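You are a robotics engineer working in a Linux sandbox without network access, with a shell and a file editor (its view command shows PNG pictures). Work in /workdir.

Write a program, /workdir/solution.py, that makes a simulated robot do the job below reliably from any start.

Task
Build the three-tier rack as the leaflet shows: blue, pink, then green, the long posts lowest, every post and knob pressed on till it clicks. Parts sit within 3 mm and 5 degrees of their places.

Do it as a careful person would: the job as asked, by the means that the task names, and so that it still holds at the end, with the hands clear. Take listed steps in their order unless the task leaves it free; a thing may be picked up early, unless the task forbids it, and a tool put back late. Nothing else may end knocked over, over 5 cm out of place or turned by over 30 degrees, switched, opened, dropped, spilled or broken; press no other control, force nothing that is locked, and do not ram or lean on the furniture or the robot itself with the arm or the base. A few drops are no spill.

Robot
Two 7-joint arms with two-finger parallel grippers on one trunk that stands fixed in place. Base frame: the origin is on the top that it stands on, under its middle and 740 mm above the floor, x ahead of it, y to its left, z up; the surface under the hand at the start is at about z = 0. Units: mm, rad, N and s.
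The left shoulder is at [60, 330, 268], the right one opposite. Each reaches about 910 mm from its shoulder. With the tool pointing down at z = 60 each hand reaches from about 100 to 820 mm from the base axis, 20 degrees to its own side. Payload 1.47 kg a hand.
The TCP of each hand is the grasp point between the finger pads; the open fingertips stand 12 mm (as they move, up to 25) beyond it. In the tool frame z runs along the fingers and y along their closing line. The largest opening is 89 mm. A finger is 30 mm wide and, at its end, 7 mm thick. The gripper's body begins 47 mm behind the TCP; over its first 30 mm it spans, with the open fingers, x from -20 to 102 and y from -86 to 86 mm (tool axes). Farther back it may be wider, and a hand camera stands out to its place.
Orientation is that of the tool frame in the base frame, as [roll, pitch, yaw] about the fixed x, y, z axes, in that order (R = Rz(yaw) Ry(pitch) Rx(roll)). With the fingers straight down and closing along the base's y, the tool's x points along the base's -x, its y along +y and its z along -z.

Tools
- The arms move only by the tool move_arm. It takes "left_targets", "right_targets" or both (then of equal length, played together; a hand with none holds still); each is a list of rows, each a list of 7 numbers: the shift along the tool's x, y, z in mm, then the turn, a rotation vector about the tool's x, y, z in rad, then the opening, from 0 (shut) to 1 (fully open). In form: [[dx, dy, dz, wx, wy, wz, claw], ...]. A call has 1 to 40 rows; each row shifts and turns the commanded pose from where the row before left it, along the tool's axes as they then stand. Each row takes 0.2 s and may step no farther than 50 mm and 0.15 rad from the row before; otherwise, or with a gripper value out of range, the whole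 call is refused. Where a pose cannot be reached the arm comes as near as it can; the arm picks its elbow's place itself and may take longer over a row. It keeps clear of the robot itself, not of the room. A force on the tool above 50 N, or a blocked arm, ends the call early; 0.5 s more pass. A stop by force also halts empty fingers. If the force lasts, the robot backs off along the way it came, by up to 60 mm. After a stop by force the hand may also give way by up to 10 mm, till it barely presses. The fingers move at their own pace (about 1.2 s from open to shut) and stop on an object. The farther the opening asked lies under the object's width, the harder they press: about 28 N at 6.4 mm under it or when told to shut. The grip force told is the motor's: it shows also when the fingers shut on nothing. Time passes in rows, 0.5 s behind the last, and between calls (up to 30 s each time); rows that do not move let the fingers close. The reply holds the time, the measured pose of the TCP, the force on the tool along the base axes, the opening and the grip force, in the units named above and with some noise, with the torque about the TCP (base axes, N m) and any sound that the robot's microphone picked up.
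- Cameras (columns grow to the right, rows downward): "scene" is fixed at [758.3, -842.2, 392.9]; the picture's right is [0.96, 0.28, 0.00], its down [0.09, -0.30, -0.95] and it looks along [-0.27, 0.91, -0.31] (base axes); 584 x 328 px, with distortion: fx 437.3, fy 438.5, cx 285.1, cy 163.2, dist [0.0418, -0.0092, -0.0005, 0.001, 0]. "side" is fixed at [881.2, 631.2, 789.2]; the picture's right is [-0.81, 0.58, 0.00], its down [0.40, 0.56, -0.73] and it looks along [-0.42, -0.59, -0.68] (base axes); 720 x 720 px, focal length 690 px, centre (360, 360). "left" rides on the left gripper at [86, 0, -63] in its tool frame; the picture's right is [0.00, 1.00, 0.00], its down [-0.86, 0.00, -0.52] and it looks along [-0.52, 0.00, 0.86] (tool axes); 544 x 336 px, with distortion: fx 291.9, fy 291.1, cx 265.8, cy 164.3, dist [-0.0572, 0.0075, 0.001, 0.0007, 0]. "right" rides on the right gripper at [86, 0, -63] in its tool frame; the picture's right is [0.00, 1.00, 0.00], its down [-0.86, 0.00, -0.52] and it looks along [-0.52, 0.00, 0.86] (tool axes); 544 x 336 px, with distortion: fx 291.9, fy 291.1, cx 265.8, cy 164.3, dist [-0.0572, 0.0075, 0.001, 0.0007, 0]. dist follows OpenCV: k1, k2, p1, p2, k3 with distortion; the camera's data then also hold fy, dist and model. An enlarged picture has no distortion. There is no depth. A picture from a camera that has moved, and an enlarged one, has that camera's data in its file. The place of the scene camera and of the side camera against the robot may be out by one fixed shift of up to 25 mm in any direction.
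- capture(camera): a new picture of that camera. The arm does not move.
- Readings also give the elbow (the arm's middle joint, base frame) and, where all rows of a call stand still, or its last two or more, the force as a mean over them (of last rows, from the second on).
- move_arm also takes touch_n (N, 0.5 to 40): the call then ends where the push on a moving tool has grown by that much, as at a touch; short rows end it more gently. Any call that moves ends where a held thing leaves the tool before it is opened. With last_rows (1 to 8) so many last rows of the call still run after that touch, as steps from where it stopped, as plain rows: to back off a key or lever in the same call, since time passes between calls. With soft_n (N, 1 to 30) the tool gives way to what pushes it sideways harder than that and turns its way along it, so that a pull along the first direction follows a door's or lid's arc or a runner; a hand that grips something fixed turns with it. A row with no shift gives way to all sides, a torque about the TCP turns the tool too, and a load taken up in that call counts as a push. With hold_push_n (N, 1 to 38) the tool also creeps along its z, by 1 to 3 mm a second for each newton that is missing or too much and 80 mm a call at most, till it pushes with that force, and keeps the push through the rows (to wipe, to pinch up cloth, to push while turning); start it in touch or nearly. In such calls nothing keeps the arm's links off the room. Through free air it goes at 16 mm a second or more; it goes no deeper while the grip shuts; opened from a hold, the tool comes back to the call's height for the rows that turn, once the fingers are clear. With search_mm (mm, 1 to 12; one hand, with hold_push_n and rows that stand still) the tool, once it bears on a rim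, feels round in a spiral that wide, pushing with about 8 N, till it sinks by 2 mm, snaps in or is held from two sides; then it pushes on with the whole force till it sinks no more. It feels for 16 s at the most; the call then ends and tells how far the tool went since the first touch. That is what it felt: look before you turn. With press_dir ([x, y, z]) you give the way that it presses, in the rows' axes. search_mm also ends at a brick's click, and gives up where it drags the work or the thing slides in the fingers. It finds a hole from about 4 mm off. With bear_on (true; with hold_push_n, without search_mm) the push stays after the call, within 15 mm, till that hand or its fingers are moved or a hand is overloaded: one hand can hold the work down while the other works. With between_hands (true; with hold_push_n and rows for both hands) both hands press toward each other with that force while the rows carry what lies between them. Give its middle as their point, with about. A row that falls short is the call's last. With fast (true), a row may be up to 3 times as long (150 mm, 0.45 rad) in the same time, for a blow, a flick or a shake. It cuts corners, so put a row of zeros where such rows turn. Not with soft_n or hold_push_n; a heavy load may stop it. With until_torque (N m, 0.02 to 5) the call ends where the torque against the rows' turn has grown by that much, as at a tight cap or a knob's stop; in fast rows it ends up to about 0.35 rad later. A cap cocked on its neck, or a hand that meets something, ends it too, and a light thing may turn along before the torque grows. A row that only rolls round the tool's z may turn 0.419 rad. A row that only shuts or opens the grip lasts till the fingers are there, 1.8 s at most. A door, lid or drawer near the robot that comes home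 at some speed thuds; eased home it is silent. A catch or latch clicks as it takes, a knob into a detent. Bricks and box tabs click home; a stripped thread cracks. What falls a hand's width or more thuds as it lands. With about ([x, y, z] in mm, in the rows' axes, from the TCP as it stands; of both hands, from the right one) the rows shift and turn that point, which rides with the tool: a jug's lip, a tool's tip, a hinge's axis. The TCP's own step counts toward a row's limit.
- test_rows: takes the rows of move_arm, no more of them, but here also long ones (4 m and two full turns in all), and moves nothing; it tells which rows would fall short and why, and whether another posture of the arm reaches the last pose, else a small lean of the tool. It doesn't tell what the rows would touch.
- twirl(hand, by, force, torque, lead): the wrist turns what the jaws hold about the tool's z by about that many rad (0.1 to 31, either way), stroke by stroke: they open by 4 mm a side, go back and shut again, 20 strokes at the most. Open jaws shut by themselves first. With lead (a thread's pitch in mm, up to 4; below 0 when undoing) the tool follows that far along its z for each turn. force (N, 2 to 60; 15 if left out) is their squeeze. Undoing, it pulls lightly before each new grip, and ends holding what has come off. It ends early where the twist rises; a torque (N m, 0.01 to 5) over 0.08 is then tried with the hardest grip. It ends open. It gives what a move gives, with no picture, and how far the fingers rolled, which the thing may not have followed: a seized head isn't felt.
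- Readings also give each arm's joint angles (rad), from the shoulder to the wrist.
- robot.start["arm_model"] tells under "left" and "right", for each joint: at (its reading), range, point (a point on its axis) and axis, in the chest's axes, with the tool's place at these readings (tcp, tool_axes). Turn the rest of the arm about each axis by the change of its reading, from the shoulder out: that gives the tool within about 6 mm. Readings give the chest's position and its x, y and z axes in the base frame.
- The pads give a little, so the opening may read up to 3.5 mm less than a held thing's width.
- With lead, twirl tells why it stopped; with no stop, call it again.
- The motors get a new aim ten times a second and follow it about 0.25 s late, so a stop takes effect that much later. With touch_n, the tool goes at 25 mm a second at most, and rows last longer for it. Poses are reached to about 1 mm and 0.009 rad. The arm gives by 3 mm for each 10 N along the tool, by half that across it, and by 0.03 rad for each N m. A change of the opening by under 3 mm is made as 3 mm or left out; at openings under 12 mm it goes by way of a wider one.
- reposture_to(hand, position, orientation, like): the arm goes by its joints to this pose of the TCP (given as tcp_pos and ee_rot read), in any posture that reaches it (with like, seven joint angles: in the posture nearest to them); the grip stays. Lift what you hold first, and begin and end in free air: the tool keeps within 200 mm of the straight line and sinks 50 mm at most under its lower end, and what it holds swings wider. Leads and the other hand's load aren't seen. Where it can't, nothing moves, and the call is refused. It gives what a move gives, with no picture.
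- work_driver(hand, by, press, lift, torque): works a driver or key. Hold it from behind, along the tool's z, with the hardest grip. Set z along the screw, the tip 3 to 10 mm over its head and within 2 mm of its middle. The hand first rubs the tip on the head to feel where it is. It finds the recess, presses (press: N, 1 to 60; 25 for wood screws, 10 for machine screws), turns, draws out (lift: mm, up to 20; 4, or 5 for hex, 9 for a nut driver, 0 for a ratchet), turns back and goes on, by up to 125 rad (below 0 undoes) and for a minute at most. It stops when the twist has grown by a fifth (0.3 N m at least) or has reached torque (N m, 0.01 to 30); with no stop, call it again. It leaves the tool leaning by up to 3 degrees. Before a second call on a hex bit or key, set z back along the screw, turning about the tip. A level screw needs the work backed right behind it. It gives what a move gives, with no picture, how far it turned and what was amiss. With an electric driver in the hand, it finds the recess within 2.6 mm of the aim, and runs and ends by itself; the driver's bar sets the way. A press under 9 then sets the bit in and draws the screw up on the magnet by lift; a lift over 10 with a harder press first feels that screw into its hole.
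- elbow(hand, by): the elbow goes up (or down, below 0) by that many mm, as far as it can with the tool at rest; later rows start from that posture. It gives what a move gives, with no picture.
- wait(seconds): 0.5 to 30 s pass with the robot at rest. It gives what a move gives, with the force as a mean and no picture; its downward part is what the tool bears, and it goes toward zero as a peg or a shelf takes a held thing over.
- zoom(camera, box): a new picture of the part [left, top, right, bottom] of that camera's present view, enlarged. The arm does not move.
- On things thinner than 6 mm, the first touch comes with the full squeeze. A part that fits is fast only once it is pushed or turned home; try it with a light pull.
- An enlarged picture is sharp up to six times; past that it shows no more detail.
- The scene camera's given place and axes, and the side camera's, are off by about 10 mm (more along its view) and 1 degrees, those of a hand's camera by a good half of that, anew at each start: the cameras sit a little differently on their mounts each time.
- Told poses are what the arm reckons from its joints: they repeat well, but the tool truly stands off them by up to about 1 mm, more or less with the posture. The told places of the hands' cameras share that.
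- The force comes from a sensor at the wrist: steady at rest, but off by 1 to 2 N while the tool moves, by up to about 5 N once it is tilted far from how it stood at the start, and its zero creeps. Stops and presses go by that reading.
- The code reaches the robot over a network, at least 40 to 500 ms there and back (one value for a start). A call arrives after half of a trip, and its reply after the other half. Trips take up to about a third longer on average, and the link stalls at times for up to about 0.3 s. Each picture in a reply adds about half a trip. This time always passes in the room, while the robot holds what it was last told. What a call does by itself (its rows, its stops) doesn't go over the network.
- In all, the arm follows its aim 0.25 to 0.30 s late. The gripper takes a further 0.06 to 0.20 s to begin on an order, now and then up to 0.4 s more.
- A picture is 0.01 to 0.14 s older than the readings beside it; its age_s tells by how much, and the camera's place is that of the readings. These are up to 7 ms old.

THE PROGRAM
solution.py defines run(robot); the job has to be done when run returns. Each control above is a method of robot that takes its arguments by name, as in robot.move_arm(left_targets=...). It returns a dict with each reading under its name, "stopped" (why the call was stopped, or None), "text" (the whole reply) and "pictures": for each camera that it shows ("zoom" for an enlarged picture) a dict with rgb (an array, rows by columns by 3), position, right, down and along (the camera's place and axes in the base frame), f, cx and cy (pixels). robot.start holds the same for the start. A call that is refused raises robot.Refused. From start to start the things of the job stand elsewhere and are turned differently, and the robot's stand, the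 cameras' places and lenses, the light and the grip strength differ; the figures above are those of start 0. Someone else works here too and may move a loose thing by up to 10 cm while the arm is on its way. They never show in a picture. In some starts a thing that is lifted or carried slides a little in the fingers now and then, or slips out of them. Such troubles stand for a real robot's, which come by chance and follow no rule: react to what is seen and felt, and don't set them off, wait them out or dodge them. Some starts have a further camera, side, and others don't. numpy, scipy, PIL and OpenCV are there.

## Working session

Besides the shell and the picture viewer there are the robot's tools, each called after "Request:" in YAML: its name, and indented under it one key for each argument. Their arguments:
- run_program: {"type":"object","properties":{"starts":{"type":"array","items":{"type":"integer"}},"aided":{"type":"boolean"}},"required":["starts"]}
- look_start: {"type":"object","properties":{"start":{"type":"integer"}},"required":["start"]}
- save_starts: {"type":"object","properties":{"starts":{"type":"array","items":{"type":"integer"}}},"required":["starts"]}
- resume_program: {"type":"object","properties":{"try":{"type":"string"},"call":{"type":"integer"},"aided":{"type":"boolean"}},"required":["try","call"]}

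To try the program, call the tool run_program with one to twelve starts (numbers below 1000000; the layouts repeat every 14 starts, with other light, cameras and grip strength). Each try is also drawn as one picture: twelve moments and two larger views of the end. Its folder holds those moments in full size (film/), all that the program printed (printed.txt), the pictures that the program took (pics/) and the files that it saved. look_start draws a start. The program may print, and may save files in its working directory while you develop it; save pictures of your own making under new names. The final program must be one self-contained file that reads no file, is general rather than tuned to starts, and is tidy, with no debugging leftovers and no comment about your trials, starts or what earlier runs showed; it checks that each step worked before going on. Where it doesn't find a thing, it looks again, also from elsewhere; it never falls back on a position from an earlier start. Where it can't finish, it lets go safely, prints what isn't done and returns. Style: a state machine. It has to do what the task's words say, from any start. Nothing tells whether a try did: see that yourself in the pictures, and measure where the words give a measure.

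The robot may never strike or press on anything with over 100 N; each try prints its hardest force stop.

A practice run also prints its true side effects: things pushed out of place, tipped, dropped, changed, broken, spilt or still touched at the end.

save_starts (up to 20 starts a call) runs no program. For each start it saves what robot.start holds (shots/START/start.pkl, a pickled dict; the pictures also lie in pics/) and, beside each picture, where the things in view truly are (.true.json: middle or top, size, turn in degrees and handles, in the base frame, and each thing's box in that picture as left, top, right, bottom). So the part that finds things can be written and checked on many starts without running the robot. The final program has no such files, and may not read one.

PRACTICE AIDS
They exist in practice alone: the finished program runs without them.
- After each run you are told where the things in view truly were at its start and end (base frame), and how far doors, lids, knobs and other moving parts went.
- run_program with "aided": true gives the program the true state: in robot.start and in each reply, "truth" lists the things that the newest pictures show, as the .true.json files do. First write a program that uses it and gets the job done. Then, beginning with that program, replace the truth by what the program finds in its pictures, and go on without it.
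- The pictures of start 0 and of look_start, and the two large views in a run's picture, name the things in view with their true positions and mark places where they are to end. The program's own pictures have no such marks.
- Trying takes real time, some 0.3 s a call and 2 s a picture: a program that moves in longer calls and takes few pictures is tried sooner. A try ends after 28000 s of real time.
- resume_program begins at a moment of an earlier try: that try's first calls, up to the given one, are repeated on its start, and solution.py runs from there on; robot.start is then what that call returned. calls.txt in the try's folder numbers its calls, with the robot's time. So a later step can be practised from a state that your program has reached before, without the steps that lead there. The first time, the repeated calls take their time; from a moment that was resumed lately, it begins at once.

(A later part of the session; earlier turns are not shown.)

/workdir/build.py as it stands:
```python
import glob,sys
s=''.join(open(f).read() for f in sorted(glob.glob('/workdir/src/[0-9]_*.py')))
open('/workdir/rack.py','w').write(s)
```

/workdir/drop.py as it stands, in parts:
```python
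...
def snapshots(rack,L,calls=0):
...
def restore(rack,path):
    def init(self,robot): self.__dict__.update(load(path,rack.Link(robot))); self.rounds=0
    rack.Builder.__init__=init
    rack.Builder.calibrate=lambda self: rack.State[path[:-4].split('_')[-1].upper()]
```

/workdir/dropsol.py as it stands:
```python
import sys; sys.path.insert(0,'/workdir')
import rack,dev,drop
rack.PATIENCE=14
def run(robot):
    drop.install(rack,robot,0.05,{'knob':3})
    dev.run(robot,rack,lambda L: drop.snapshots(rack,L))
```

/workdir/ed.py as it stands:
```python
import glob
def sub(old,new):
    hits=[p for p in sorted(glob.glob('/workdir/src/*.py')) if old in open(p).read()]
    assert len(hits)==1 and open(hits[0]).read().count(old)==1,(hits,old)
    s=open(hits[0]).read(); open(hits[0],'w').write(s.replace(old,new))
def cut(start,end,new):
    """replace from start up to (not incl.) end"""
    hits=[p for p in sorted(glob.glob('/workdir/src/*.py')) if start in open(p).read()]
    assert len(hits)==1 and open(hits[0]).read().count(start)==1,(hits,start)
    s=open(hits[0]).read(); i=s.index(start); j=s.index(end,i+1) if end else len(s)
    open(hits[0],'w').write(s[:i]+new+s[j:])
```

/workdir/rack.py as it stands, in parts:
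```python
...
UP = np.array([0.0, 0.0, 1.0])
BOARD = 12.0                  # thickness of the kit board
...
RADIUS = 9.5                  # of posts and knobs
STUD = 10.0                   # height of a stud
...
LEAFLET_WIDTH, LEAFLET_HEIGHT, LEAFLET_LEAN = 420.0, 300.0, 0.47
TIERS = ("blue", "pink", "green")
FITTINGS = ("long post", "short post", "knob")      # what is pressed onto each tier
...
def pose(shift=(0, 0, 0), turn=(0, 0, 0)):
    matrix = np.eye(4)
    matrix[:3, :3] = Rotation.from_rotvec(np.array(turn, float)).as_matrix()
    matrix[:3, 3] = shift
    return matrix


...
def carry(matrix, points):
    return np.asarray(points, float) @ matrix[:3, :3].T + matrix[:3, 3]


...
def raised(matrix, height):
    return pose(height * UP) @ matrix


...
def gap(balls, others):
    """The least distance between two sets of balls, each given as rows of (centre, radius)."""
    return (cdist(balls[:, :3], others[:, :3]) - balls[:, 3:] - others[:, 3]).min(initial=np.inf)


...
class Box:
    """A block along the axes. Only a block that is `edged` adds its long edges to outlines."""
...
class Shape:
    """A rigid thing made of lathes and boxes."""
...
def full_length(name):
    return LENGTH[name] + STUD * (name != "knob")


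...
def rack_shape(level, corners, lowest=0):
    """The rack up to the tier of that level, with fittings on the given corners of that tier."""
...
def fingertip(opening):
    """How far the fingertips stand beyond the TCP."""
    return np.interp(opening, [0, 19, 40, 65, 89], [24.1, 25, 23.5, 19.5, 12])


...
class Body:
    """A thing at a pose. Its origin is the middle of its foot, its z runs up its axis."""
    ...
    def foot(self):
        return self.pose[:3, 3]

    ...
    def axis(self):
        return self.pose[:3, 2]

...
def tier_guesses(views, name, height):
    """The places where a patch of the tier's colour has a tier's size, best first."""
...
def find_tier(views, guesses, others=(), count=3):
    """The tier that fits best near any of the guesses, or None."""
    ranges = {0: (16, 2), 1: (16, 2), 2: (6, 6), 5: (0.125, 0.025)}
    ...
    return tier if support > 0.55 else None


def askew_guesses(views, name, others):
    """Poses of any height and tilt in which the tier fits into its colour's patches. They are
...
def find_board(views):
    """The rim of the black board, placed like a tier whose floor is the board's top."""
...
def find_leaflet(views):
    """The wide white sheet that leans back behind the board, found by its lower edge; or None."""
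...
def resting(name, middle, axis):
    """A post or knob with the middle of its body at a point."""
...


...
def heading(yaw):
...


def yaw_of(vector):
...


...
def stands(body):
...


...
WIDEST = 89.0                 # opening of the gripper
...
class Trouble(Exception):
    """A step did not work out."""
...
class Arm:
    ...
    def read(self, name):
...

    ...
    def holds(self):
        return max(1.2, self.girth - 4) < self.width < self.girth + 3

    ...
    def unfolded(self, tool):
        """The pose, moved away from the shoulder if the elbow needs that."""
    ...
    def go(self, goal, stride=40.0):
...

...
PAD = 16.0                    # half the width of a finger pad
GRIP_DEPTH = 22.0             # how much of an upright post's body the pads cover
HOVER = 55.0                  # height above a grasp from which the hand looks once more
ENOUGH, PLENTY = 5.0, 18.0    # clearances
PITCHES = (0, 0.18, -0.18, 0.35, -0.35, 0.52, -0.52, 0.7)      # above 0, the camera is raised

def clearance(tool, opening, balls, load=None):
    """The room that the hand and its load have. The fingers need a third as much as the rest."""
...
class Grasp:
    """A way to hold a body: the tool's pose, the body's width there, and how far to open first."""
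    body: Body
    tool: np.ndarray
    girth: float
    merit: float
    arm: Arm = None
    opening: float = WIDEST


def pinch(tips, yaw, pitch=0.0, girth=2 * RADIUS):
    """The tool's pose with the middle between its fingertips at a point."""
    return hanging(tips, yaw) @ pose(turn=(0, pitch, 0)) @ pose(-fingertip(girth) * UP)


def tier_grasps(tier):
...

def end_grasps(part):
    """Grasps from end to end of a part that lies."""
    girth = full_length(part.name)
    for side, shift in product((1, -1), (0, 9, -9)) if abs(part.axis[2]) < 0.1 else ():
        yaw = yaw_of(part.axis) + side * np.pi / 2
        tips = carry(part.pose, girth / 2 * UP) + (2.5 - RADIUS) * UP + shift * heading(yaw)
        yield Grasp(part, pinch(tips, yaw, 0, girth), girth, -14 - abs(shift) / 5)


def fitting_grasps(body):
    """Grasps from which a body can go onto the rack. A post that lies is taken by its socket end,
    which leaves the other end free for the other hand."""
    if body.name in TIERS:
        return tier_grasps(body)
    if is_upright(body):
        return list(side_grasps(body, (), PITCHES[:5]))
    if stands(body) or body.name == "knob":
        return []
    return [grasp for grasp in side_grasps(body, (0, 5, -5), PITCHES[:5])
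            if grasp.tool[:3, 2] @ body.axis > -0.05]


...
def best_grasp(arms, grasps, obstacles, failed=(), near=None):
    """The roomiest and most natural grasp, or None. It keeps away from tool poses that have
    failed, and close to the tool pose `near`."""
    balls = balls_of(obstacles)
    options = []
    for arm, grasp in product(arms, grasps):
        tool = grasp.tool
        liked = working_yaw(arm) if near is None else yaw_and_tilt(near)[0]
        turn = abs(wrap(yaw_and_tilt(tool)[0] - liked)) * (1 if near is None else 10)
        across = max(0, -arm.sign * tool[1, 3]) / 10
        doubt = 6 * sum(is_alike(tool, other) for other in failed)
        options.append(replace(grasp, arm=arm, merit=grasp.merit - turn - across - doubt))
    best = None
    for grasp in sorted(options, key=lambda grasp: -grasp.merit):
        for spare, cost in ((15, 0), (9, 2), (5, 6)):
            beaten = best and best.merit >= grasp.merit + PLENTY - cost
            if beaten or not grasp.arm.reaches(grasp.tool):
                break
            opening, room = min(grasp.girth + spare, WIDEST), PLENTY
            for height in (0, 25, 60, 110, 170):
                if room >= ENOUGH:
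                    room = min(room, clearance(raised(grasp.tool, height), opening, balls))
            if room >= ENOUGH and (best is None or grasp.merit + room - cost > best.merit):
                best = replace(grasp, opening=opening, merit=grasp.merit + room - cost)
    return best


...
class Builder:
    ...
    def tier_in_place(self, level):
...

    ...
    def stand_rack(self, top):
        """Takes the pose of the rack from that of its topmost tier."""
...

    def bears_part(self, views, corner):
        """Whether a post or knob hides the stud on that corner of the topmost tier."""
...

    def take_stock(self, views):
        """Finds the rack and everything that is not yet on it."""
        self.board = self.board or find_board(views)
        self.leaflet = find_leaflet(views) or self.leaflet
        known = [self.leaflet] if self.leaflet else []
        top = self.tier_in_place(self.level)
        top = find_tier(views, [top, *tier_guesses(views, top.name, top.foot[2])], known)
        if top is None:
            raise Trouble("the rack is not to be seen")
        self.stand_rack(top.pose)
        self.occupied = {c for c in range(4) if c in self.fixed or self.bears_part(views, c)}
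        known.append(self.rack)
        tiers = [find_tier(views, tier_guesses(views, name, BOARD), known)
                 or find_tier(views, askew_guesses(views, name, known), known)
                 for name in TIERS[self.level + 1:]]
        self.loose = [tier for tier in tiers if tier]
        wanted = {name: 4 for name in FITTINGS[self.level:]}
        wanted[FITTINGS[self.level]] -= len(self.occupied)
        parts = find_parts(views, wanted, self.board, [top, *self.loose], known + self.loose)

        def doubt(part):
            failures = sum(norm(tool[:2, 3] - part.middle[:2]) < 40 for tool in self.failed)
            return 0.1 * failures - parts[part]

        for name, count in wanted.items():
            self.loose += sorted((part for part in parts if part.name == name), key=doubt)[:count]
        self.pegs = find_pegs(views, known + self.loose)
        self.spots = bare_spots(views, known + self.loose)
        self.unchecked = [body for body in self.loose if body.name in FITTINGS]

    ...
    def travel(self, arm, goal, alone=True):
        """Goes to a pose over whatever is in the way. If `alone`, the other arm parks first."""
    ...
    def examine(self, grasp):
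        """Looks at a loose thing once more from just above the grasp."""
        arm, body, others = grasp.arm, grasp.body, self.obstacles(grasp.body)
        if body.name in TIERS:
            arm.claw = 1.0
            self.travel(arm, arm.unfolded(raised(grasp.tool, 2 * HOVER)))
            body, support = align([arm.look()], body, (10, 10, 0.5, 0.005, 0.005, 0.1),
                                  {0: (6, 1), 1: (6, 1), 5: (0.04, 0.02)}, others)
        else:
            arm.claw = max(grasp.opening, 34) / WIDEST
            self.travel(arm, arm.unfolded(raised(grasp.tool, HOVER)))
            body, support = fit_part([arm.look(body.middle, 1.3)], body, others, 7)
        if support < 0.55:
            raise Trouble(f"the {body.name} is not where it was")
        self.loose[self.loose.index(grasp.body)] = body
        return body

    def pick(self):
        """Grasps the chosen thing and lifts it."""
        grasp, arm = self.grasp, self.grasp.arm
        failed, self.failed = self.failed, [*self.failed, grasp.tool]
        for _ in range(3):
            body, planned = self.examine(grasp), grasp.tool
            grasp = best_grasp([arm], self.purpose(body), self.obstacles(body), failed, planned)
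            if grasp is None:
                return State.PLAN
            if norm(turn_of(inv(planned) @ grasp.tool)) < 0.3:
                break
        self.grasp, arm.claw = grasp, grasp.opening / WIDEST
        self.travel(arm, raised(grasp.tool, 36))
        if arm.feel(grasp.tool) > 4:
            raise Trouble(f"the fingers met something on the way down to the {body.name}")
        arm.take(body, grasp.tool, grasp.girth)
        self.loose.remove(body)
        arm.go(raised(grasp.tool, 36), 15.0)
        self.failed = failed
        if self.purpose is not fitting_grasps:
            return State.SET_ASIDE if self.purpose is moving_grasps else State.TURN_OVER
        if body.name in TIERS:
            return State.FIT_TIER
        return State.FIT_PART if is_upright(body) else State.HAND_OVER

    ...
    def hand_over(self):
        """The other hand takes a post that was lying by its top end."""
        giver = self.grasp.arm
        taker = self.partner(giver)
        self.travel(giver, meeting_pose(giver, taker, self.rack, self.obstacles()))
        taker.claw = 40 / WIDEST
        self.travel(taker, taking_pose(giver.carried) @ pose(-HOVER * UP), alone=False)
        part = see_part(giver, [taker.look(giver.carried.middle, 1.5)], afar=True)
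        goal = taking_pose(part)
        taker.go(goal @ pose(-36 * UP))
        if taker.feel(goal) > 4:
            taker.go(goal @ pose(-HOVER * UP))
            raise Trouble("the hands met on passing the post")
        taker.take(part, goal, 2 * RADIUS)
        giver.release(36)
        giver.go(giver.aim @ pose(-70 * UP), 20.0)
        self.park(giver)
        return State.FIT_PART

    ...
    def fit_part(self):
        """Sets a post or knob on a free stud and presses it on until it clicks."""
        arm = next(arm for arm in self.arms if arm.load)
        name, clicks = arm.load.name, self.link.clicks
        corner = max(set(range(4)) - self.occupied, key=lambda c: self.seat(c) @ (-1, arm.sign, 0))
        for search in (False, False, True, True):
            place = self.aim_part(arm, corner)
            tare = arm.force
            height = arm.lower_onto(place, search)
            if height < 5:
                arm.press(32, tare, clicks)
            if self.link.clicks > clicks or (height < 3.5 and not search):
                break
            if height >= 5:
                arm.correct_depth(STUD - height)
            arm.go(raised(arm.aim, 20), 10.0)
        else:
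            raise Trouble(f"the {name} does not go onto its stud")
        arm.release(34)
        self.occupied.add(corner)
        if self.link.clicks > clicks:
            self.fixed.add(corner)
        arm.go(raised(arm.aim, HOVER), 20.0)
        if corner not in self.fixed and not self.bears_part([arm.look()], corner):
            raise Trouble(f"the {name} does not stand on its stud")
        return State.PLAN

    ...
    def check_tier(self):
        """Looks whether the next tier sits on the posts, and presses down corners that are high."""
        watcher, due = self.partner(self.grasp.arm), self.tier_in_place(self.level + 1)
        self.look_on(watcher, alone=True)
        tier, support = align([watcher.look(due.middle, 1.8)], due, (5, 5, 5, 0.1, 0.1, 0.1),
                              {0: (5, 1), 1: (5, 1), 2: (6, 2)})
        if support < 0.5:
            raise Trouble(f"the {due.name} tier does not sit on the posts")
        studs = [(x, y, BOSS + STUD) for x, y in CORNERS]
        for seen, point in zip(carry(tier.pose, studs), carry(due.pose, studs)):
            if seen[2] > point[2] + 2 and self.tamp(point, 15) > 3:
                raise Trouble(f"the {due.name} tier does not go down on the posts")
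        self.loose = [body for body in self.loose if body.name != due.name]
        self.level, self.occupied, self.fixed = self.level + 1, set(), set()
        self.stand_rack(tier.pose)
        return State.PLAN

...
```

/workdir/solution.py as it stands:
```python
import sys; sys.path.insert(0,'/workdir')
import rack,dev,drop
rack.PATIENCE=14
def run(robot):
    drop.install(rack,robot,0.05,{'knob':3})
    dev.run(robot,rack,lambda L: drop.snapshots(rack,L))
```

```bash
cd /workdir && cat > e_.py <<'EOF'
from ed import *
cut('def end_grasps(part):','def fitting_grasps','''def end_grasps(part):
    """Grasps from end to end of a part that lies. A knob is stubby enough to be taken askew."""
    girth = full_length(part.name)
    middle = carry(part.pose, girth / 2 * UP)
    skews = np.arange(16) * np.pi / 8 if part.name == "knob" else (np.pi / 2, -np.pi / 2)
    for skew, pitch, shift in product(skews, PITCHES, (0, 9, -9)):
        yaw, dip = yaw_of(part.axis) + skew, 2.5 + PAD * np.sin(abs(pitch))
        tool = pinch(middle + (dip - RADIUS) * UP + shift * heading(yaw), yaw, pitch, girth)
        if abs(part.axis[2]) < 0.1 and carry(inv(tool), middle)[2] < fingertip(girth) - 2:
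            cost = abs(shift) / 5 + 25 * abs(pitch) + 6 * abs(np.sin(2 * skew))
            yield Grasp(part, tool, girth, -14 - cost)


''')
sub('max(1.2, self.girth - 4) < self.width < self.girth + 3','max(1.2, self.girth - 5) < self.width < self.girth + 4')
cut('    def take_stock(self, views):','        wanted = {name: 4','''    def find_loose_tier(self, views, level, others):
        """Looks for a tier on the board, then on top of the rack, then anywhere else."""
        name = TIERS[level]
        return (find_tier(views, tier_guesses(views, name, BOARD), others)
                or find_tier(views, [self.tier_in_place(level)], others)
                or find_tier(views, askew_guesses(views, name, others), others))

    def take_stock(self, views):
        """Finds the rack and everything that is not yet on it."""
        self.board = self.board or find_board(views)
        self.leaflet = find_leaflet(views) or self.leaflet
        known = [self.leaflet] if self.leaflet else []
        self.loose = [tier for level in range(self.level + 1, 3)
                      if (tier := self.find_loose_tier(views, level, [*known, self.rack]))]
        top = self.tier_in_place(self.level)
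        guesses = [top, *tier_guesses(views, top.name, top.foot[2])]
        top = find_tier(views, guesses, known + self.loose)
        if top is None:
            raise Trouble("the rack is not to be seen")
        self.stand_rack(top.pose)
        self.occupied = {c for c in range(4) if c in self.fixed or self.bears_part(views, c)}
        known.append(self.rack)
''')
sub('''        for search in (False, False, True, True):
            self.travel(arm, raised(place, STUD + 25)''','''        for search in (False, False, True):
            self.travel(arm, raised(place, STUD + 25)''')
sub('''                              {0: (5, 1), 1: (5, 1), 2: (6, 2)})''','''                              {0: (8, 1), 1: (8, 1), 2: (6, 2), 5: (0.08, 0.016)})''')
EOF
python3 e_.py && python3 build.py && python3 chk.py | grep -v "unused local"
cat >> t4.py <<'EOF'
def beside(level,n,seed=0):
    rng=np.random.default_rng(seed); name=FITTINGS[level]; base=pose((410,-5,12),np.pi/2*UP); k=0
    while k<n:
        occ=frozenset(rng.permutation(4)[:rng.integers(4)].tolist()); rack=Body('rack',base,rack_shape(level,occ))
        l=(rng.uniform(-170,170),rng.uniform(-135,80))
        if abs(l[0])<92 and abs(l[1])<57: continue
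        p=resting(name,carry(base,(*l,RADIUS)),heading(rng.uniform(0,6.28)))
        if gap(p.balls,rack.balls)<0.5: continue
        k+=1; yield rack,p
leaflet=Body("leaflet", pose((235,0,4), (0, -LEAFLET_LEAN, 0)), Shape([Box((-20, -LEAFLET_WIDTH / 2 - 12, -10), (4, LEAFLET_WIDTH / 2 + 12, LEAFLET_HEIGHT))]))
if __name__=='__main__':
  for level in range(3):
    r=Counter(); t0=time.time(); N=[]
    for rack,p in beside(level,60):
        for f in (fitting_grasps,turning_grasps,moving_grasps):
            g=best_grasp(arms,f(p),[rack,leaflet])
            if g: r[f.__name__+('_end' if g.girth>20 else '')]+=1; break
        else: r['none']+=1; N.append(np.round(p.middle[:2]-(410,-5)).astype(int).tolist())
    print('beside',level,r,'%.0f s'%(time.time()-t0),N)
EOF
python3 t4.py
```

```text
unused globals set()
unknown attrs {'default_rng', 'Refused', 'normal', 'x', 'choice', 'start', 'fun'}
unused attrs set()
long lines [] of 1904
0 Counter({'moving_grasps': 31, 'fitting_grasps': 26, 'none': 2, 'moving_grasps_end': 1}) 14 s
1 Counter({'fitting_grasps': 33, 'moving_grasps': 19, 'none': 7, 'moving_grasps_end': 1}) 18 s
2 Counter({'turning_grasps': 29, 'moving_grasps_end': 17, 'moving_grasps': 12, 'none': 2}) 28 s
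beside 0 Counter({'fitting_grasps': 45, 'moving_grasps': 14, 'moving_grasps_end': 1}) 4 s []
beside 1 Counter({'fitting_grasps': 24, 'moving_grasps': 18, 'moving_grasps_end': 12, 'none': 6}) 20 s [[80, 28], [53, -124], [87, 3], [83, -3], [-79, -12], [86, -43]]
beside 2 Counter({'turning_grasps': 17, 'moving_grasps': 16, 'moving_grasps_end': 15, 'none': 12}) 44 s [[38, -119], [79, 21], [73, 21], [48, -121], [-10, -114], [-76, -26], [-79, 107], [80, -8], [-28, 115], [-26, -109], [-32, 115], [79, -8]]
```

```bash
cd /workdir && cat > e_.py <<'EOF'
from ed import *
sub('PITCHES = (0, 0.18, -0.18, 0.35, -0.35, 0.52, -0.52, 0.7)      # above 0, the camera is raised',
    'PITCHES = (0, 0.18, -0.18, 0.35, -0.35, 0.52, -0.52, 0.7, 0.85, 1.0)    # camera raised above 0')
sub('''    opening: float = WIDEST

''','''    opening: float = WIDEST

    def above(self, height):
        """A pose on the way in and out. A leaning hand comes aslant to a thing that lies."""
        aside = min(height, LIFT) * self.tool[:3, 2] * (-1, -1, 0) * (not stands(self.body))
        return pose(aside) @ raised(self.tool, height)

''')
sub('''HOVER = 55.0 ''','''LIFT = 36.0                   # height above a grasp from which the hand feels its way
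HOVER = 55.0 ''')
sub('clearance(raised(grasp.tool, height), opening, balls)','clearance(grasp.above(height), opening, balls)')
sub('for height in (0, 25, 60, 110, 170):','for height in (0, 12, LIFT, 70, 110, 170):')
sub('arm.unfolded(raised(grasp.tool, 2 * HOVER))','arm.unfolded(grasp.above(2 * HOVER))')
sub('arm.unfolded(raised(grasp.tool, HOVER))','arm.unfolded(grasp.above(HOVER))')
sub('self.travel(arm, raised(grasp.tool, 36))','self.travel(arm, grasp.above(LIFT))')
sub('arm.go(raised(grasp.tool, 36), 15.0)','arm.go(grasp.above(LIFT), 15.0)')
sub('taker.go(goal @ pose(-36 * UP))','taker.go(goal @ pose(-LIFT * UP))')
EOF
python3 e_.py && python3 build.py && python3 chk.py | grep -v "unused local"; python3 t4.py
```

```text
unused globals set()
unknown attrs {'fun', 'default_rng', 'normal', 'x', 'Refused', 'choice', 'start'}
unused attrs set()
long lines [] of 1910
0 Counter({'moving_grasps': 31, 'fitting_grasps': 26, 'none': 2, 'moving_grasps_end': 1}) 17 s
1 Counter({'fitting_grasps': 33, 'moving_grasps': 19, 'none': 7, 'moving_grasps_end': 1}) 21 s
2 Counter({'turning_grasps': 29, 'moving_grasps_end': 17, 'moving_grasps': 12, 'none': 2}) 31 s
beside 0 Counter({'fitting_grasps': 45, 'moving_grasps': 14, 'moving_grasps_end': 1}) 5 s []
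beside 1 Counter({'fitting_grasps': 25, 'moving_grasps': 23, 'moving_grasps_end': 7, 'none': 5}) 21 s [[80, 28], [87, 3], [83, -3], [-79, -12], [86, -43]]
beside 2 Counter({'turning_grasps': 19, 'moving_grasps': 19, 'moving_grasps_end': 18, 'none': 4}) 44 s [[73, 21], [-76, -26], [-79, 107], [-26, -109]]
```

```bash
cd /workdir && ls runs/016_start114/snap | grep recover | sort -n | head -2; ls runs/016_start110/snap/664* runs/016_start111/snap/557*; grep -B3 "SNAP 664" runs/016_start110/log.txt | cut -c1-60 | head; sed -n 664p runs/016_start110/calls.txt; awk '/^ t[0-9]/{t=$1} /SNAP 664/{print t; exit}' runs/016_start110/log.txt
cat > ressol.py <<'EOF'
import sys,glob; sys.path.insert(0,'/workdir')
import rack,dev,drop
rack.PATIENCE=9
def run(robot):
    C=[l.split() for l in open('/workdir/resume.txt') if l.strip()]
    t=lambda c: float(open(f'/workdir/runs/{c[0]}/calls.txt').read().split('\n%s '%c[1])[1].split()[0])
    r,n=min(C,key=lambda c: abs(t(c)-robot.start['t']))
    drop.restore(rack,sorted(glob.glob(f'/workdir/runs/{r}/snap/{n}_*.pkl'))[-1])
    dev.run(robot,rack,lambda L: drop.snapshots(rack,L,int(n)))
EOF
cp ressol.py solution.py
```

```text
360_recover.pkl
396_recover.pkl
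runs/016_start110/snap/664_plan.pkl
runs/016_start110/snap/664_recover.pkl
runs/016_start111/snap/557_plan.pkl
runs/016_start111/snap/557_recover.pkl
 t1024.1 r press 5  [353.7, -46.9, 235.7] [3.138, -0.011, 1.
 t1025.7 r grip 1  [353.7, -46.9, 235.6] [3.138, -0.014, 1.3
 t1027.2 r move 5  [353.5, -46.8, 289.1] [-3.14, -0.007, 1.3
SNAP 664 plan
== PLAN 
!! TROUBLE no knob is within reach
SNAP 664 recover
664 1027.2 s move_arm
t1027.2
```

```bash
cd /workdir && printf "016_start110 664\n016_start111 557\n016_start114 360\n" > resume.txt
```

```text
(no output)
```

Request:
resume_program:
  try: "016_start111"
  call: 557
  aided: true

```text
start 111: the program ran to its end; ended at 1256 s after 94 calls; force stops 0; side effects: none; picture: runs/017_start111/film.png
truly, at the start (base frame, mm): pink rack tier middle [390.0, 225.0, 30.0], turned 90.0 degrees; green rack tier middle [336.0, -401.0, 30.0], turned -72.0 degrees; long post middle [560.0, -205.0, 52.0], turned -90.0 degrees; long post middle [530.0, -265.0, 52.0], turned -90.0 degrees; long post middle [560.0, -325.0, 52.0], turned -90.0 degrees; long post middle [530.0, -385.0, 52.0], turned -90.0 degrees; short post middle [445.0, 73.0, 22.0], turned -81.0 degrees; short post middle [489.0, 197.0, 21.0], turned -143.0 degrees; short post middle [559.0, -60.0, 22.0], turned -76.0 degrees; short post middle [604.0, 82.0, 22.0], turned 146.0 degrees; rack knob middle [563.0, -125.0, 23.0], turned -62.0 degrees; rack knob middle [530.0, 45.0, 23.0], turned -126.0 degrees; rack knob middle [477.0, -203.0, 23.0], turned 170.0 degrees; rack knob middle [592.0, 153.0, 23.0], turned 125.0 degrees; blue rack tier middle [410.0, -55.0, 30.0], turned 90.0 degrees; black kit board middle [460.0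, -55.0, 11.0], turned 90.0 degrees
truly, at the end (base frame, mm): pink rack tier middle [410.0, -55.0, 126.0], turned -90.0 degrees; green rack tier middle [410.0, -55.0, 202.0], turned 90.0 degrees; long post middle [353.0, 37.0, 78.0], turned -91.0 degrees; long post middle [467.0, 36.0, 78.0], turned -91.0 degrees; long post middle [466.0, -148.0, 78.0], turned -91.0 degrees; long post middle [352.0, -147.0, 78.0], turned -91.0 degrees; short post middle [467.0, 37.0, 164.0], turned 174.0 degrees; short post middle [467.0, -147.0, 164.0], turned 154.0 degrees; short post middle [353.0, 37.0, 164.0], turned 170.0 degrees; short post middle [353.0, -147.0, 164.0], turned -4.0 degrees; rack knob middle [353.0, -147.0, 221.0], turned 58.0 degrees; rack knob middle [353.0, 37.0, 221.0], turned 160.0 degrees; rack knob middle [467.0, -147.0, 221.0], turned -88.0 degrees; rack knob middle [467.0, 37.0, 221.0], turned -145.0 degrees; blue t-shirt middle [235.0, -649.0, 28.0], its own corners (two of the hem, then the upper outer ends) [[298.0, -667.0, 2.0], [269.0, -580.0, 2.0], [239.0, -553.0, 1.0], [279.0, -731.0, 1.0]], the middle of its top edge [135.0, -628.0, 2.0], 20% lying open
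The rack is built.
real 197 s, 23 views
```

```bash
cd /workdir; python3 story.py 017 knob all; python3 lg.py 017_111 "== PICK" 0 24 | cut -c1-170
```

```text
## 017_start111

  @557 k[401 60 22][0.9 0.4 0.0] l:movi(k 391 56 m-27.3 p1.00) l:turn(k 384 119 m16.6 p0.80) l:fitt(k 478 184 m18.0 p0.00) ok
--- runs/017_start111
== PICK ('left' 'knob' ([391.04 55.5 21.5]) 'merit -27.3' 37.0 'moving_grasps' 'pitch 1.00')
 t1137.6 l move<follow 19 [399.8 102.0 97.0] [-3.13 -0.99 -1.54] F [0.2 0.7 -0.8] w 36.4 0.1 
 fit2 fit_part<examine knob [14] s 0.52 foot [402.42 59.82 10.42] d [1.35 -0.17 -0.08] turn [-0.5 0.17 0.] axis [0.3 0.87 100.]
 fit3 fit_part<examine knob [14] s 0.39 foot [402.28 60.86 32.39] d [1.21 0.86 -0.11] turn [-0.14 0.22 0.] axis [-0.38 -0.24 -100.]
 fit4 fit_part<examine knob [14] s 1.00 foot [390.71 55.74 21.77] d [0.63 -4.26 0.27] turn [-0.01 -0.2 25.4] axis [90.33 42.9 0.33]
 fit5 fit_part<examine knob [14] s 1.00 foot [390.73 55.69 21.76] d [-0.82 1.2 0.26] turn [0.12 -0.22 -4.25] axis [90.07 43.44 0.43]
 fit6 fit_part<examine knob [14] s 0.57 foot [392.49 52.91 21.45] d [-3.09 2.44 -0.05] turn [0.04 -0.03 -20.62] axis [77.3 63.44 0.09]
 fit7 fit_part<examine knob [14] s 0.38 foot [401.62 48.62 21.47] d [0.54 -0.37 -0.03] turn [-0. 0. -0.98] axis [1.7 99.99 -0.]
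 fit8 fit_part<examine knob [14] s 0.56 foot [401.95 51.49 21.45] d [-4.63 1.02 -0.05] turn [-0.2 -0.11 -5.71] axis [-41.14 91.15 -0.39]
 fit9 fit_part<examine knob [14] s 0.29 foot [410.46 56.09 21.46] d [-0.15 1.59 -0.04] turn [-0.04 -0.08 16.26] axis [-97.14 23.76 -0.15]
 fit10 fit_part<examine knob [14] s 0.58 foot [410.17 64.76 21.67] d [-1.91 4.77 0.17] turn [0.01 -0.2 24.57] axis [-90.94 -41.58 -0.34]
 fit11 fit_part<examine knob [14] s 0.55 foot [410.01 65.02 21.73] d [-0.59 -0.47 0.23] turn [0.13 -0.23 -3.87] axis [-89.78 -44.03 -0.46]
 fit12 fit_part<examine knob [14] s 0.39 foot [407.54 67.58 21.64] d [0.96 -1.94 0.14] turn [0.19 -0.11 -15.18] axis [-70.93 -70.49 -0.38]
 fit13 fit_part<examine knob [14] s 0.36 foot [401.03 70.91 21.44] d [-0.04 -0.09 -0.06] turn [-0.18 0. -8.8] axis [-15.3 -98.82 0.31]
 fit14 fit_part<examine knob [14] s 0.52 foot [394.68 67.22 21.55] d [-0.89 -2.3 0.05] turn [-0.14 -0.08 -5.11] axis [42.09 -90.71 0.28]
 fit15 fit_part<examine knob [14] s 0.32 foot [390.18 63.86 21.59] d [-1.37 -1.63 0.09] turn [0.08 0.1 11.63] axis [94.91 -31.51 -0.22]
 t1140.7 l move<follow 3 [398.3 102.7 78.0] [-3.14 -0.99 -1.51] F [0.2 0.6 -0.8] w 36.4 0.1 
 t1143.8 l feel<pick 11 [400.2 71.8 42.2] [-3.14 -0.99 -1.51] F [0.0 0.6 -0.8] w 36.4 0.0 
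 t1145.5 l grip<take 1 [400.1 71.9 42.3] [3.14 -0.99 -1.51] F [0.1 0.6 -0.6] w 24.8 27.7 
 t1147.5 l move<follow 6 [398.5 101.7 78.1] [3.14 -0.99 -1.51] F [0.2 0.5 -1.0] w 24.8 28.2 
== SET_ASIDE 
 t1149.0 l move<follow 3 [392.8 135.3 67.3] [3.14 -0.99 -1.51] F [0.3 0.5 -0.8] w 24.8 27.4 
 t1152.2 l feel<put_down 11 [393.3 135.6 42.4] [3.14 -0.99 -1.51] F [0.1 0.5 -0.3] w 24.8 28.5 STOP11 touch
 t1153.7 l grip<release 1 [393.2 135.6 42.3] [3.14 -0.99 -1.51] F [0.0 0.6 -0.9] w 34.4 0.0 
 t1155.6 l move<follow 5 [392.9 135.6 86.1] [3.14 -0.99 -1.51] F [0.1 0.5 -1.0] w 34.4 0.0 
```

Request:
resume_program:
  try: "016_start114"
  call: 360
  aided: true

```text
start 114: the program ran to its end; ended at 899 s after 146 calls; force stops 0; side effects: none; picture: runs/018_start114/film.png
truly, at the start (base frame, mm): pink rack tier middle [330.0, 367.0, 30.0], turned -14.0 degrees; green rack tier middle [356.0, -316.0, 30.0], turned -25.0 degrees; long post middle [560.0, -105.0, 52.0], turned -90.0 degrees; long post middle [530.0, -165.0, 52.0], turned -90.0 degrees; long post middle [560.0, -225.0, 52.0], turned -90.0 degrees; long post middle [530.0, -285.0, 52.0], turned -90.0 degrees; short post middle [560.0, 195.0, 42.0], turned -90.0 degrees; short post middle [494.0, 350.0, 22.0], turned 81.0 degrees; short post middle [424.0, 186.0, 22.0], turned -179.0 degrees; short post middle [560.0, 247.0, 22.0], turned -163.0 degrees; rack knob middle [495.0, 213.0, 23.0], turned 176.0 degrees; rack knob middle [391.0, -84.0, 23.0], turned 12.0 degrees; rack knob middle [553.0, -33.0, 23.0], turned 166.0 degrees; rack knob middle [557.0, 145.0, 23.0], turned 158.0 degrees; blue rack tier middle [410.0, 45.0, 30.0], turned 90.0 degrees; three-tier rack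 leaflet middle [160.0, 35.0, 133.0], turned 90.0 degrees
truly, at the end (base frame, mm): pink rack tier middle [410.0, 46.0, 126.0], turned 91.0 degrees; green rack tier middle [409.0, 46.0, 202.0], turned 91.0 degrees; long post middle [352.0, 137.0, 78.0], turned -89.0 degrees; long post middle [355.0, -47.0, 78.0], turned -89.0 degrees; long post middle [469.0, -45.0, 78.0], turned -89.0 degrees; long post middle [466.0, 139.0, 78.0], turned -89.0 degrees; short post middle [351.0, 137.0, 164.0], turned -88.0 degrees; short post middle [355.0, -47.0, 164.0], turned 152.0 degrees; short post middle [465.0, 139.0, 164.0], turned 154.0 degrees; short post middle [469.0, -45.0, 164.0], turned -180.0 degrees; rack knob middle [465.0, 139.0, 221.0], turned 177.0 degrees; rack knob middle [468.0, -45.0, 221.0], turned 161.0 degrees; rack knob middle [354.0, -47.0, 221.0], turned -134.0 degrees; rack knob middle [351.0, 137.0, 221.0], turned 143.0 degrees; blue t-shirt middle [235.0, -549.0, 28.0], its own corners (two of the hem, then the upper outer ends) [[298.0, -567.0, 2.0], [269.0, -480.0, 2.0], [239.0, -453.0, 1.0], [279.0, -631.0, 1.0]], the middle of its top edge [135.0, -528.0, 2.0], 20% lying open
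The rack is built.
real 468 s, 33 views
```

```bash
cd /workdir && sed -i "s/0.05,{'knob':3}/0.04,{'pink':1,'green':1}/; s/PATIENCE=14/PATIENCE=9/" dropsol.py && cp dropsol.py solution.py
```

```text
(no output)
```

Request:
run_program:
  starts: [116,117,118,119,120,121]
  aided: true

```text
start 116: the program ran to its end; ended at 927 s after 581 calls; force stops 0; side effects: none; picture: runs/019_start116/film.png
truly, at the start (base frame, mm): pink rack tier middle [390.0, 275.0, 30.0], turned 90.0 degrees; green rack tier middle [348.0, -353.0, 30.0], turned 76.0 degrees; long post middle [560.0, -155.0, 52.0], turned -90.0 degrees; long post middle [530.0, -215.0, 52.0], turned -90.0 degrees; long post middle [560.0, -275.0, 52.0], turned -90.0 degrees; long post middle [530.0, -335.0, 52.0], turned -90.0 degrees; short post middle [533.0, 136.0, 22.0], turned -127.0 degrees; short post middle [437.0, 134.0, 22.0], turned -161.0 degrees; short post middle [516.0, 91.0, 22.0], turned -26.0 degrees; short post middle [570.0, 312.0, 22.0], turned -66.0 degrees; rack knob middle [550.0, -113.0, 23.0], turned 99.0 degrees; rack knob middle [408.0, -154.0, 23.0], turned -85.0 degrees; rack knob middle [496.0, -186.0, 23.0], turned 164.0 degrees; rack knob middle [513.0, 282.0, 23.0], turned -178.0 degrees; blue rack tier middle [410.0, -5.0, 30.0], turned 90.0 degrees; three-tier rack leaflet middle [165.0, 3.0, 133.0], turned 92.0 degrees
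truly, at the end (base frame, mm): pink rack tier middle [411.0, -5.0, 126.0], turned -90.0 degrees; green rack tier middle [411.0, -6.0, 202.0], turned -90.0 degrees; long post middle [468.0, 87.0, 78.0], turned -91.0 degrees; long post middle [467.0, -97.0, 78.0], turned -91.0 degrees; long post middle [354.0, 87.0, 78.0], turned -91.0 degrees; long post middle [353.0, -97.0, 78.0], turned -90.0 degrees; short post middle [354.0, -97.0, 164.0], turned 176.0 degrees; short post middle [355.0, 87.0, 164.0], turned 153.0 degrees; short post middle [468.0, -97.0, 164.0], turned 177.0 degrees; short post middle [469.0, 87.0, 164.0], turned 174.0 degrees; rack knob middle [468.0, -98.0, 221.0], turned 174.0 degrees; rack knob middle [469.0, 86.0, 221.0], turned -127.0 degrees; rack knob middle [354.0, -97.0, 221.0], turned 162.0 degrees; rack knob middle [355.0, 87.0, 221.0], turned -178.0 degrees; blue t-shirt middle [235.0, -599.0, 28.0], its own corners (two of the hem, then the upper outer ends) [[298.0, -617.0, 2.0], [269.0, -530.0, 2.0], [239.0, -503.0, 1.0], [279.0, -681.0, 1.0]], the middle of its top edge [135.0, -578.0, 2.0], 20% lying open
PICK: the green slipped out (let go for practice)
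PICK: the right hand did not get hold of the knob
The rack is built.
real 1804 s, 123 views

start 117: the program ran to its end; ended at 908 s after 544 calls; force stops 0; side effects: none; picture: runs/019_start117/film.png
truly, at the start (base frame, mm): pink rack tier middle [404.0, 302.0, 30.0], turned -1.0 degrees; green rack tier middle [372.0, -349.0, 30.0], turned -64.0 degrees; long post middle [560.0, -155.0, 52.0], turned -90.0 degrees; long post middle [530.0, -215.0, 52.0], turned -90.0 degrees; long post middle [560.0, -275.0, 52.0], turned -90.0 degrees; long post middle [530.0, -335.0, 52.0], turned -90.0 degrees; short post middle [526.0, -127.0, 22.0], turned -24.0 degrees; short post middle [557.0, 186.0, 22.0], turned 28.0 degrees; short post middle [590.0, 231.0, 22.0], turned -35.0 degrees; short post middle [528.0, 142.0, 22.0], turned -38.0 degrees; rack knob middle [541.0, 6.0, 23.0], turned 146.0 degrees; rack knob middle [445.0, 194.0, 23.0], turned 173.0 degrees; rack knob middle [518.0, -58.0, 23.0], turned 112.0 degrees; rack knob middle [515.0, 91.0, 23.0], turned -143.0 degrees; blue rack tier middle [410.0, -5.0, 30.0], turned 90.0 degrees; black kit board middle [460.0, -5.0, 11.0], turned 90.0 degrees
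truly, at the end (base frame, mm): pink rack tier middle [410.0, -8.0, 126.0], turned 90.0 degrees; green rack tier middle [409.0, -9.0, 202.0], turned 90.0 degrees; long post middle [467.0, 84.0, 78.0], turned -91.0 degrees; long post middle [352.0, -100.0, 78.0], turned -91.0 degrees; long post middle [353.0, 84.0, 78.0], turned -91.0 degrees; long post middle [466.0, -100.0, 78.0], turned -90.0 degrees; short post middle [353.0, 84.0, 164.0], turned -153.0 degrees; short post middle [466.0, -101.0, 164.0], turned 152.0 degrees; short post middle [352.0, -100.0, 164.0], turned 156.0 degrees; short post middle [467.0, 83.0, 164.0], turned 173.0 degrees; rack knob middle [467.0, 83.0, 221.0], turned 72.0 degrees; rack knob middle [353.0, 84.0, 221.0], turned 144.0 degrees; rack knob middle [352.0, -100.0, 221.0], turned -174.0 degrees; rack knob middle [466.0, -101.0, 221.0], turned -53.0 degrees; blue t-shirt middle [235.0, -599.0, 28.0], its own corners (two of the hem, then the upper outer ends) [[298.0, -617.0, 2.0], [269.0, -530.0, 2.0], [239.0, -503.0, 1.0], [279.0, -681.0, 1.0]], the middle of its top edge [135.0, -578.0, 2.0], 20% lying open
FIT_TIER: the green slipped out (let go for practice)
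The rack is built.
real 1766 s, 113 views

start 118: the program ran to its end; ended at 937 s after 568 calls; force stops 0; side effects: none; picture: runs/019_start118/film.png
truly, at the start (base frame, mm): pink rack tier middle [384.0, 261.0, 30.0], turned 75.0 degrees; green rack tier middle [433.0, -295.0, 30.0], turned -87.0 degrees; long post middle [560.0, -205.0, 52.0], turned -90.0 degrees; long post middle [530.0, -265.0, 52.0], turned -90.0 degrees; long post middle [560.0, -325.0, 52.0], turned -90.0 degrees; long post middle [530.0, -385.0, 52.0], turned -90.0 degrees; short post middle [525.0, 203.0, 21.0], turned -97.0 degrees; short post middle [493.0, 239.0, 21.0], turned 44.0 degrees; short post middle [592.0, 264.0, 22.0], turned -89.0 degrees; short post middle [481.0, 79.0, 22.0], turned 127.0 degrees; rack knob middle [574.0, -102.0, 23.0], turned 96.0 degrees; rack knob middle [517.0, 17.0, 23.0], turned 167.0 degrees; rack knob middle [341.0, 92.0, 23.0], turned 123.0 degrees; rack knob middle [524.0, -55.0, 23.0], turned 145.0 degrees; blue rack tier middle [410.0, -55.0, 30.0], turned 90.0 degrees; three-tier rack leaflet middle [170.0, -39.0, 133.0], turned 89.0 degrees
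truly, at the end (base frame, mm): pink rack tier middle [410.0, -55.0, 126.0], turned -89.0 degrees; green rack tier middle [409.0, -55.0, 202.0], turned 91.0 degrees; long post middle [468.0, -147.0, 78.0], turned -89.0 degrees; long post middle [354.0, -149.0, 78.0], turned -89.0 degrees; long post middle [351.0, 35.0, 78.0], turned -90.0 degrees; long post middle [465.0, 37.0, 78.0], turned -90.0 degrees; short post middle [354.0, -148.0, 164.0], turned 150.0 degrees; short post middle [468.0, -146.0, 164.0], turned 42.0 degrees; short post middle [351.0, 36.0, 164.0], turned 179.0 degrees; short post middle [465.0, 38.0, 164.0], turned 152.0 degrees; rack knob middle [354.0, -148.0, 221.0], turned 95.0 degrees; rack knob middle [351.0, 36.0, 221.0], turned 123.0 degrees; rack knob middle [465.0, 38.0, 221.0], turned -12.0 degrees; rack knob middle [468.0, -146.0, 221.0], turned -140.0 degrees; blue t-shirt middle [235.0, -649.0, 28.0], its own corners (two of the hem, then the upper outer ends) [[298.0, -667.0, 2.0], [269.0, -580.0, 2.0], [239.0, -553.0, 1.0], [279.0, -731.0, 1.0]], the middle of its top edge [135.0, -628.0, 2.0], 20% lying open
PICK: the pink slipped out (let go for practice)
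FIT_TIER: the green slipped out (let go for practice)
The rack is built.
real 1825 s, 130 views

start 119: the program ran to its end; ended at 827 s after 500 calls; force stops 0; side effects: none; picture: runs/019_start119/film.png
truly, at the start (base frame, mm): pink rack tier middle [390.0, 325.0, 30.0], turned 90.0 degrees; green rack tier middle [376.0, -254.0, 30.0], turned -5.0 degrees; long post middle [560.0, -105.0, 52.0], turned -90.0 degrees; long post middle [530.0, -165.0, 52.0], turned -90.0 degrees; long post middle [560.0, -225.0, 52.0], turned -90.0 degrees; long post middle [530.0, -285.0, 52.0], turned -90.0 degrees; short post middle [498.0, 319.0, 22.0], turned -156.0 degrees; short post middle [580.0, 155.0, 22.0], turned 116.0 degrees; short post middle [573.0, 278.0, 22.0], turned 81.0 degrees; short post middle [510.0, 181.0, 22.0], turned -51.0 degrees; rack knob middle [539.0, 133.0, 23.0], turned -22.0 degrees; rack knob middle [542.0, 27.0, 23.0], turned -152.0 degrees; rack knob middle [382.0, -83.0, 23.0], turned 92.0 degrees; rack knob middle [575.0, 197.0, 23.0], turned 61.0 degrees; blue rack tier middle [410.0, 45.0, 30.0], turned 90.0 degrees; three-tier rack leaflet middle [160.0, -31.0, 133.0], turned 90.0 degrees
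truly, at the end (base frame, mm): pink rack tier middle [410.0, 44.0, 126.0], turned 90.0 degrees; green rack tier middle [410.0, 43.0, 202.0], turned -90.0 degrees; long post middle [353.0, 136.0, 78.0], turned -91.0 degrees; long post middle [467.0, -48.0, 78.0], turned -91.0 degrees; long post middle [353.0, -48.0, 78.0], turned -91.0 degrees; long post middle [467.0, 136.0, 78.0], turned -91.0 degrees; short post middle [353.0, 136.0, 164.0], turned 154.0 degrees; short post middle [352.0, -48.0, 164.0], turned 152.0 degrees; short post middle [466.0, -49.0, 164.0], turned 157.0 degrees; short post middle [467.0, 135.0, 164.0], turned 176.0 degrees; rack knob middle [353.0, -48.0, 221.0], turned -52.0 degrees; rack knob middle [468.0, 135.0, 221.0], turned 132.0 degrees; rack knob middle [467.0, -49.0, 221.0], turned -118.0 degrees; rack knob middle [354.0, 136.0, 221.0], turned 2.0 degrees; blue t-shirt middle [235.0, -549.0, 28.0], its own corners (two of the hem, then the upper outer ends) [[298.0, -567.0, 2.0], [269.0, -480.0, 2.0], [239.0, -453.0, 1.0], [279.0, -631.0, 1.0]], the middle of its top edge [135.0, -528.0, 2.0], 20% lying open
FIT_TIER: the pink slipped out (let go for practice)
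The rack is built.
real 1673 s, 109 views

start 120: the program ran to its end; ended at 1186 s after 683 calls; force stops 0; side effects: none; picture: runs/019_start120/film.png
truly, at the start (base frame, mm): pink rack tier middle [390.0, 225.0, 30.0], turned 90.0 degrees; green rack tier middle [364.0, -404.0, 30.0], turned -59.0 degrees; long post middle [560.0, -205.0, 52.0], turned -90.0 degrees; long post middle [530.0, -265.0, 52.0], turned -90.0 degrees; long post middle [560.0, -325.0, 52.0], turned -90.0 degrees; long post middle [530.0, -385.0, 52.0], turned -90.0 degrees; short post middle [521.0, -87.0, 22.0], turned -94.0 degrees; short post middle [575.0, 52.0, 22.0], turned 132.0 degrees; short post middle [523.0, 108.0, 22.0], turned 52.0 degrees; short post middle [494.0, 165.0, 22.0], turned 9.0 degrees; rack knob middle [520.0, 46.0, 23.0], turned -28.0 degrees; rack knob middle [509.0, -26.0, 23.0], turned -25.0 degrees; rack knob middle [580.0, 93.0, 23.0], turned -100.0 degrees; rack knob middle [395.0, 73.0, 23.0], turned -27.0 degrees; blue rack tier middle [410.0, -55.0, 30.0], turned 90.0 degrees; black kit board middle [460.0, -55.0, 11.0], turned 90.0 degrees
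truly, at the end (base frame, mm): pink rack tier middle [410.0, -56.0, 126.0], turned 90.0 degrees; green rack tier middle [410.0, -57.0, 202.0], turned 90.0 degrees; long post middle [466.0, -148.0, 78.0], turned -91.0 degrees; long post middle [468.0, 36.0, 78.0], turned -91.0 degrees; long post middle [354.0, 36.0, 78.0], turned -91.0 degrees; long post middle [352.0, -148.0, 78.0], turned -91.0 degrees; short post middle [354.0, 36.0, 164.0], turned -154.0 degrees; short post middle [353.0, -148.0, 164.0], turned -140.0 degrees; short post middle [467.0, -149.0, 164.0], turned 154.0 degrees; short post middle [468.0, 35.0, 164.0], turned 95.0 degrees; rack knob middle [468.0, 35.0, 221.0], turned -72.0 degrees; rack knob middle [353.0, -149.0, 221.0], turned 34.0 degrees; rack knob middle [354.0, 35.0, 221.0], turned -154.0 degrees; rack knob middle [467.0, -149.0, 221.0], turned -27.0 degrees; blue t-shirt middle [235.0, -649.0, 28.0], its own corners (two of the hem, then the upper outer ends) [[298.0, -667.0, 2.0], [269.0, -580.0, 2.0], [239.0, -553.0, 1.0], [279.0, -731.0, 1.0]], the middle of its top edge [135.0, -628.0, 2.0], 20% lying open
FIT_TIER: the pink slipped out (let go for practice)
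PLAN: no pink is to be seen
PICK: the short post is not where it was
FIT_TIER: the green slipped out (let go for practice)
The rack is built.
real 2123 s, 165 views

start 121: the program ran to its end; ended at 1110 s after 640 calls; force stops 0; side effects: none; picture: runs/019_start121/film.png
truly, at the start (base frame, mm): pink rack tier middle [315.0, 380.0, 30.0], turned 163.0 degrees; green rack tier middle [361.0, -269.0, 30.0], turned 87.0 degrees; long post middle [560.0, -105.0, 52.0], turned -90.0 degrees; long post middle [530.0, -165.0, 52.0], turned -90.0 degrees; long post middle [560.0, -225.0, 52.0], turned -90.0 degrees; long post middle [530.0, -285.0, 52.0], turned -90.0 degrees; short post middle [470.0, 183.0, 22.0], turned 147.0 degrees; short post middle [379.0, 213.0, 22.0], turned -177.0 degrees; short post middle [535.0, 338.0, 22.0], turned -143.0 degrees; short post middle [447.0, 231.0, 22.0], turned -35.0 degrees; rack knob middle [418.0, -107.0, 23.0], turned 77.0 degrees; rack knob middle [505.0, -120.0, 23.0], turned 168.0 degrees; rack knob middle [579.0, 132.0, 23.0], turned 179.0 degrees; rack knob middle [543.0, -29.0, 23.0], turned 145.0 degrees; three-tier rack leaflet middle [166.0, 4.0, 133.0], turned 91.0 degrees; blue rack tier middle [410.0, 45.0, 30.0], turned 90.0 degrees
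truly, at the end (base frame, mm): pink rack tier middle [410.0, 45.0, 126.0], turned -90.0 degrees; green rack tier middle [410.0, 45.0, 202.0], turned -90.0 degrees; long post middle [352.0, -48.0, 78.0], turned -91.0 degrees; long post middle [353.0, 136.0, 78.0], turned -91.0 degrees; long post middle [466.0, -48.0, 78.0], turned -92.0 degrees; long post middle [467.0, 136.0, 78.0], turned -91.0 degrees; short post middle [466.0, -48.0, 164.0], turned 149.0 degrees; short post middle [467.0, 136.0, 164.0], turned 178.0 degrees; short post middle [353.0, 137.0, 164.0], turned 122.0 degrees; short post middle [352.0, -47.0, 164.0], turned 176.0 degrees; rack knob middle [467.0, 137.0, 221.0], turned 81.0 degrees; rack knob middle [353.0, -47.0, 221.0], turned -57.0 degrees; rack knob middle [353.0, 137.0, 221.0], turned 180.0 degrees; rack knob middle [467.0, -47.0, 221.0], turned -155.0 degrees; blue t-shirt middle [235.0, -549.0, 28.0], its own corners (two of the hem, then the upper outer ends) [[298.0, -567.0, 2.0], [269.0, -480.0, 2.0], [239.0, -453.0, 1.0], [279.0, -631.0, 1.0]], the middle of its top edge [135.0, -528.0, 2.0], 20% lying open
PICK: the pink slipped out (let go for practice)
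PICK: the short post is not where it was
PICK: the green slipped out (let go for practice)
The rack is built.
real 2173 s, 148 views
```

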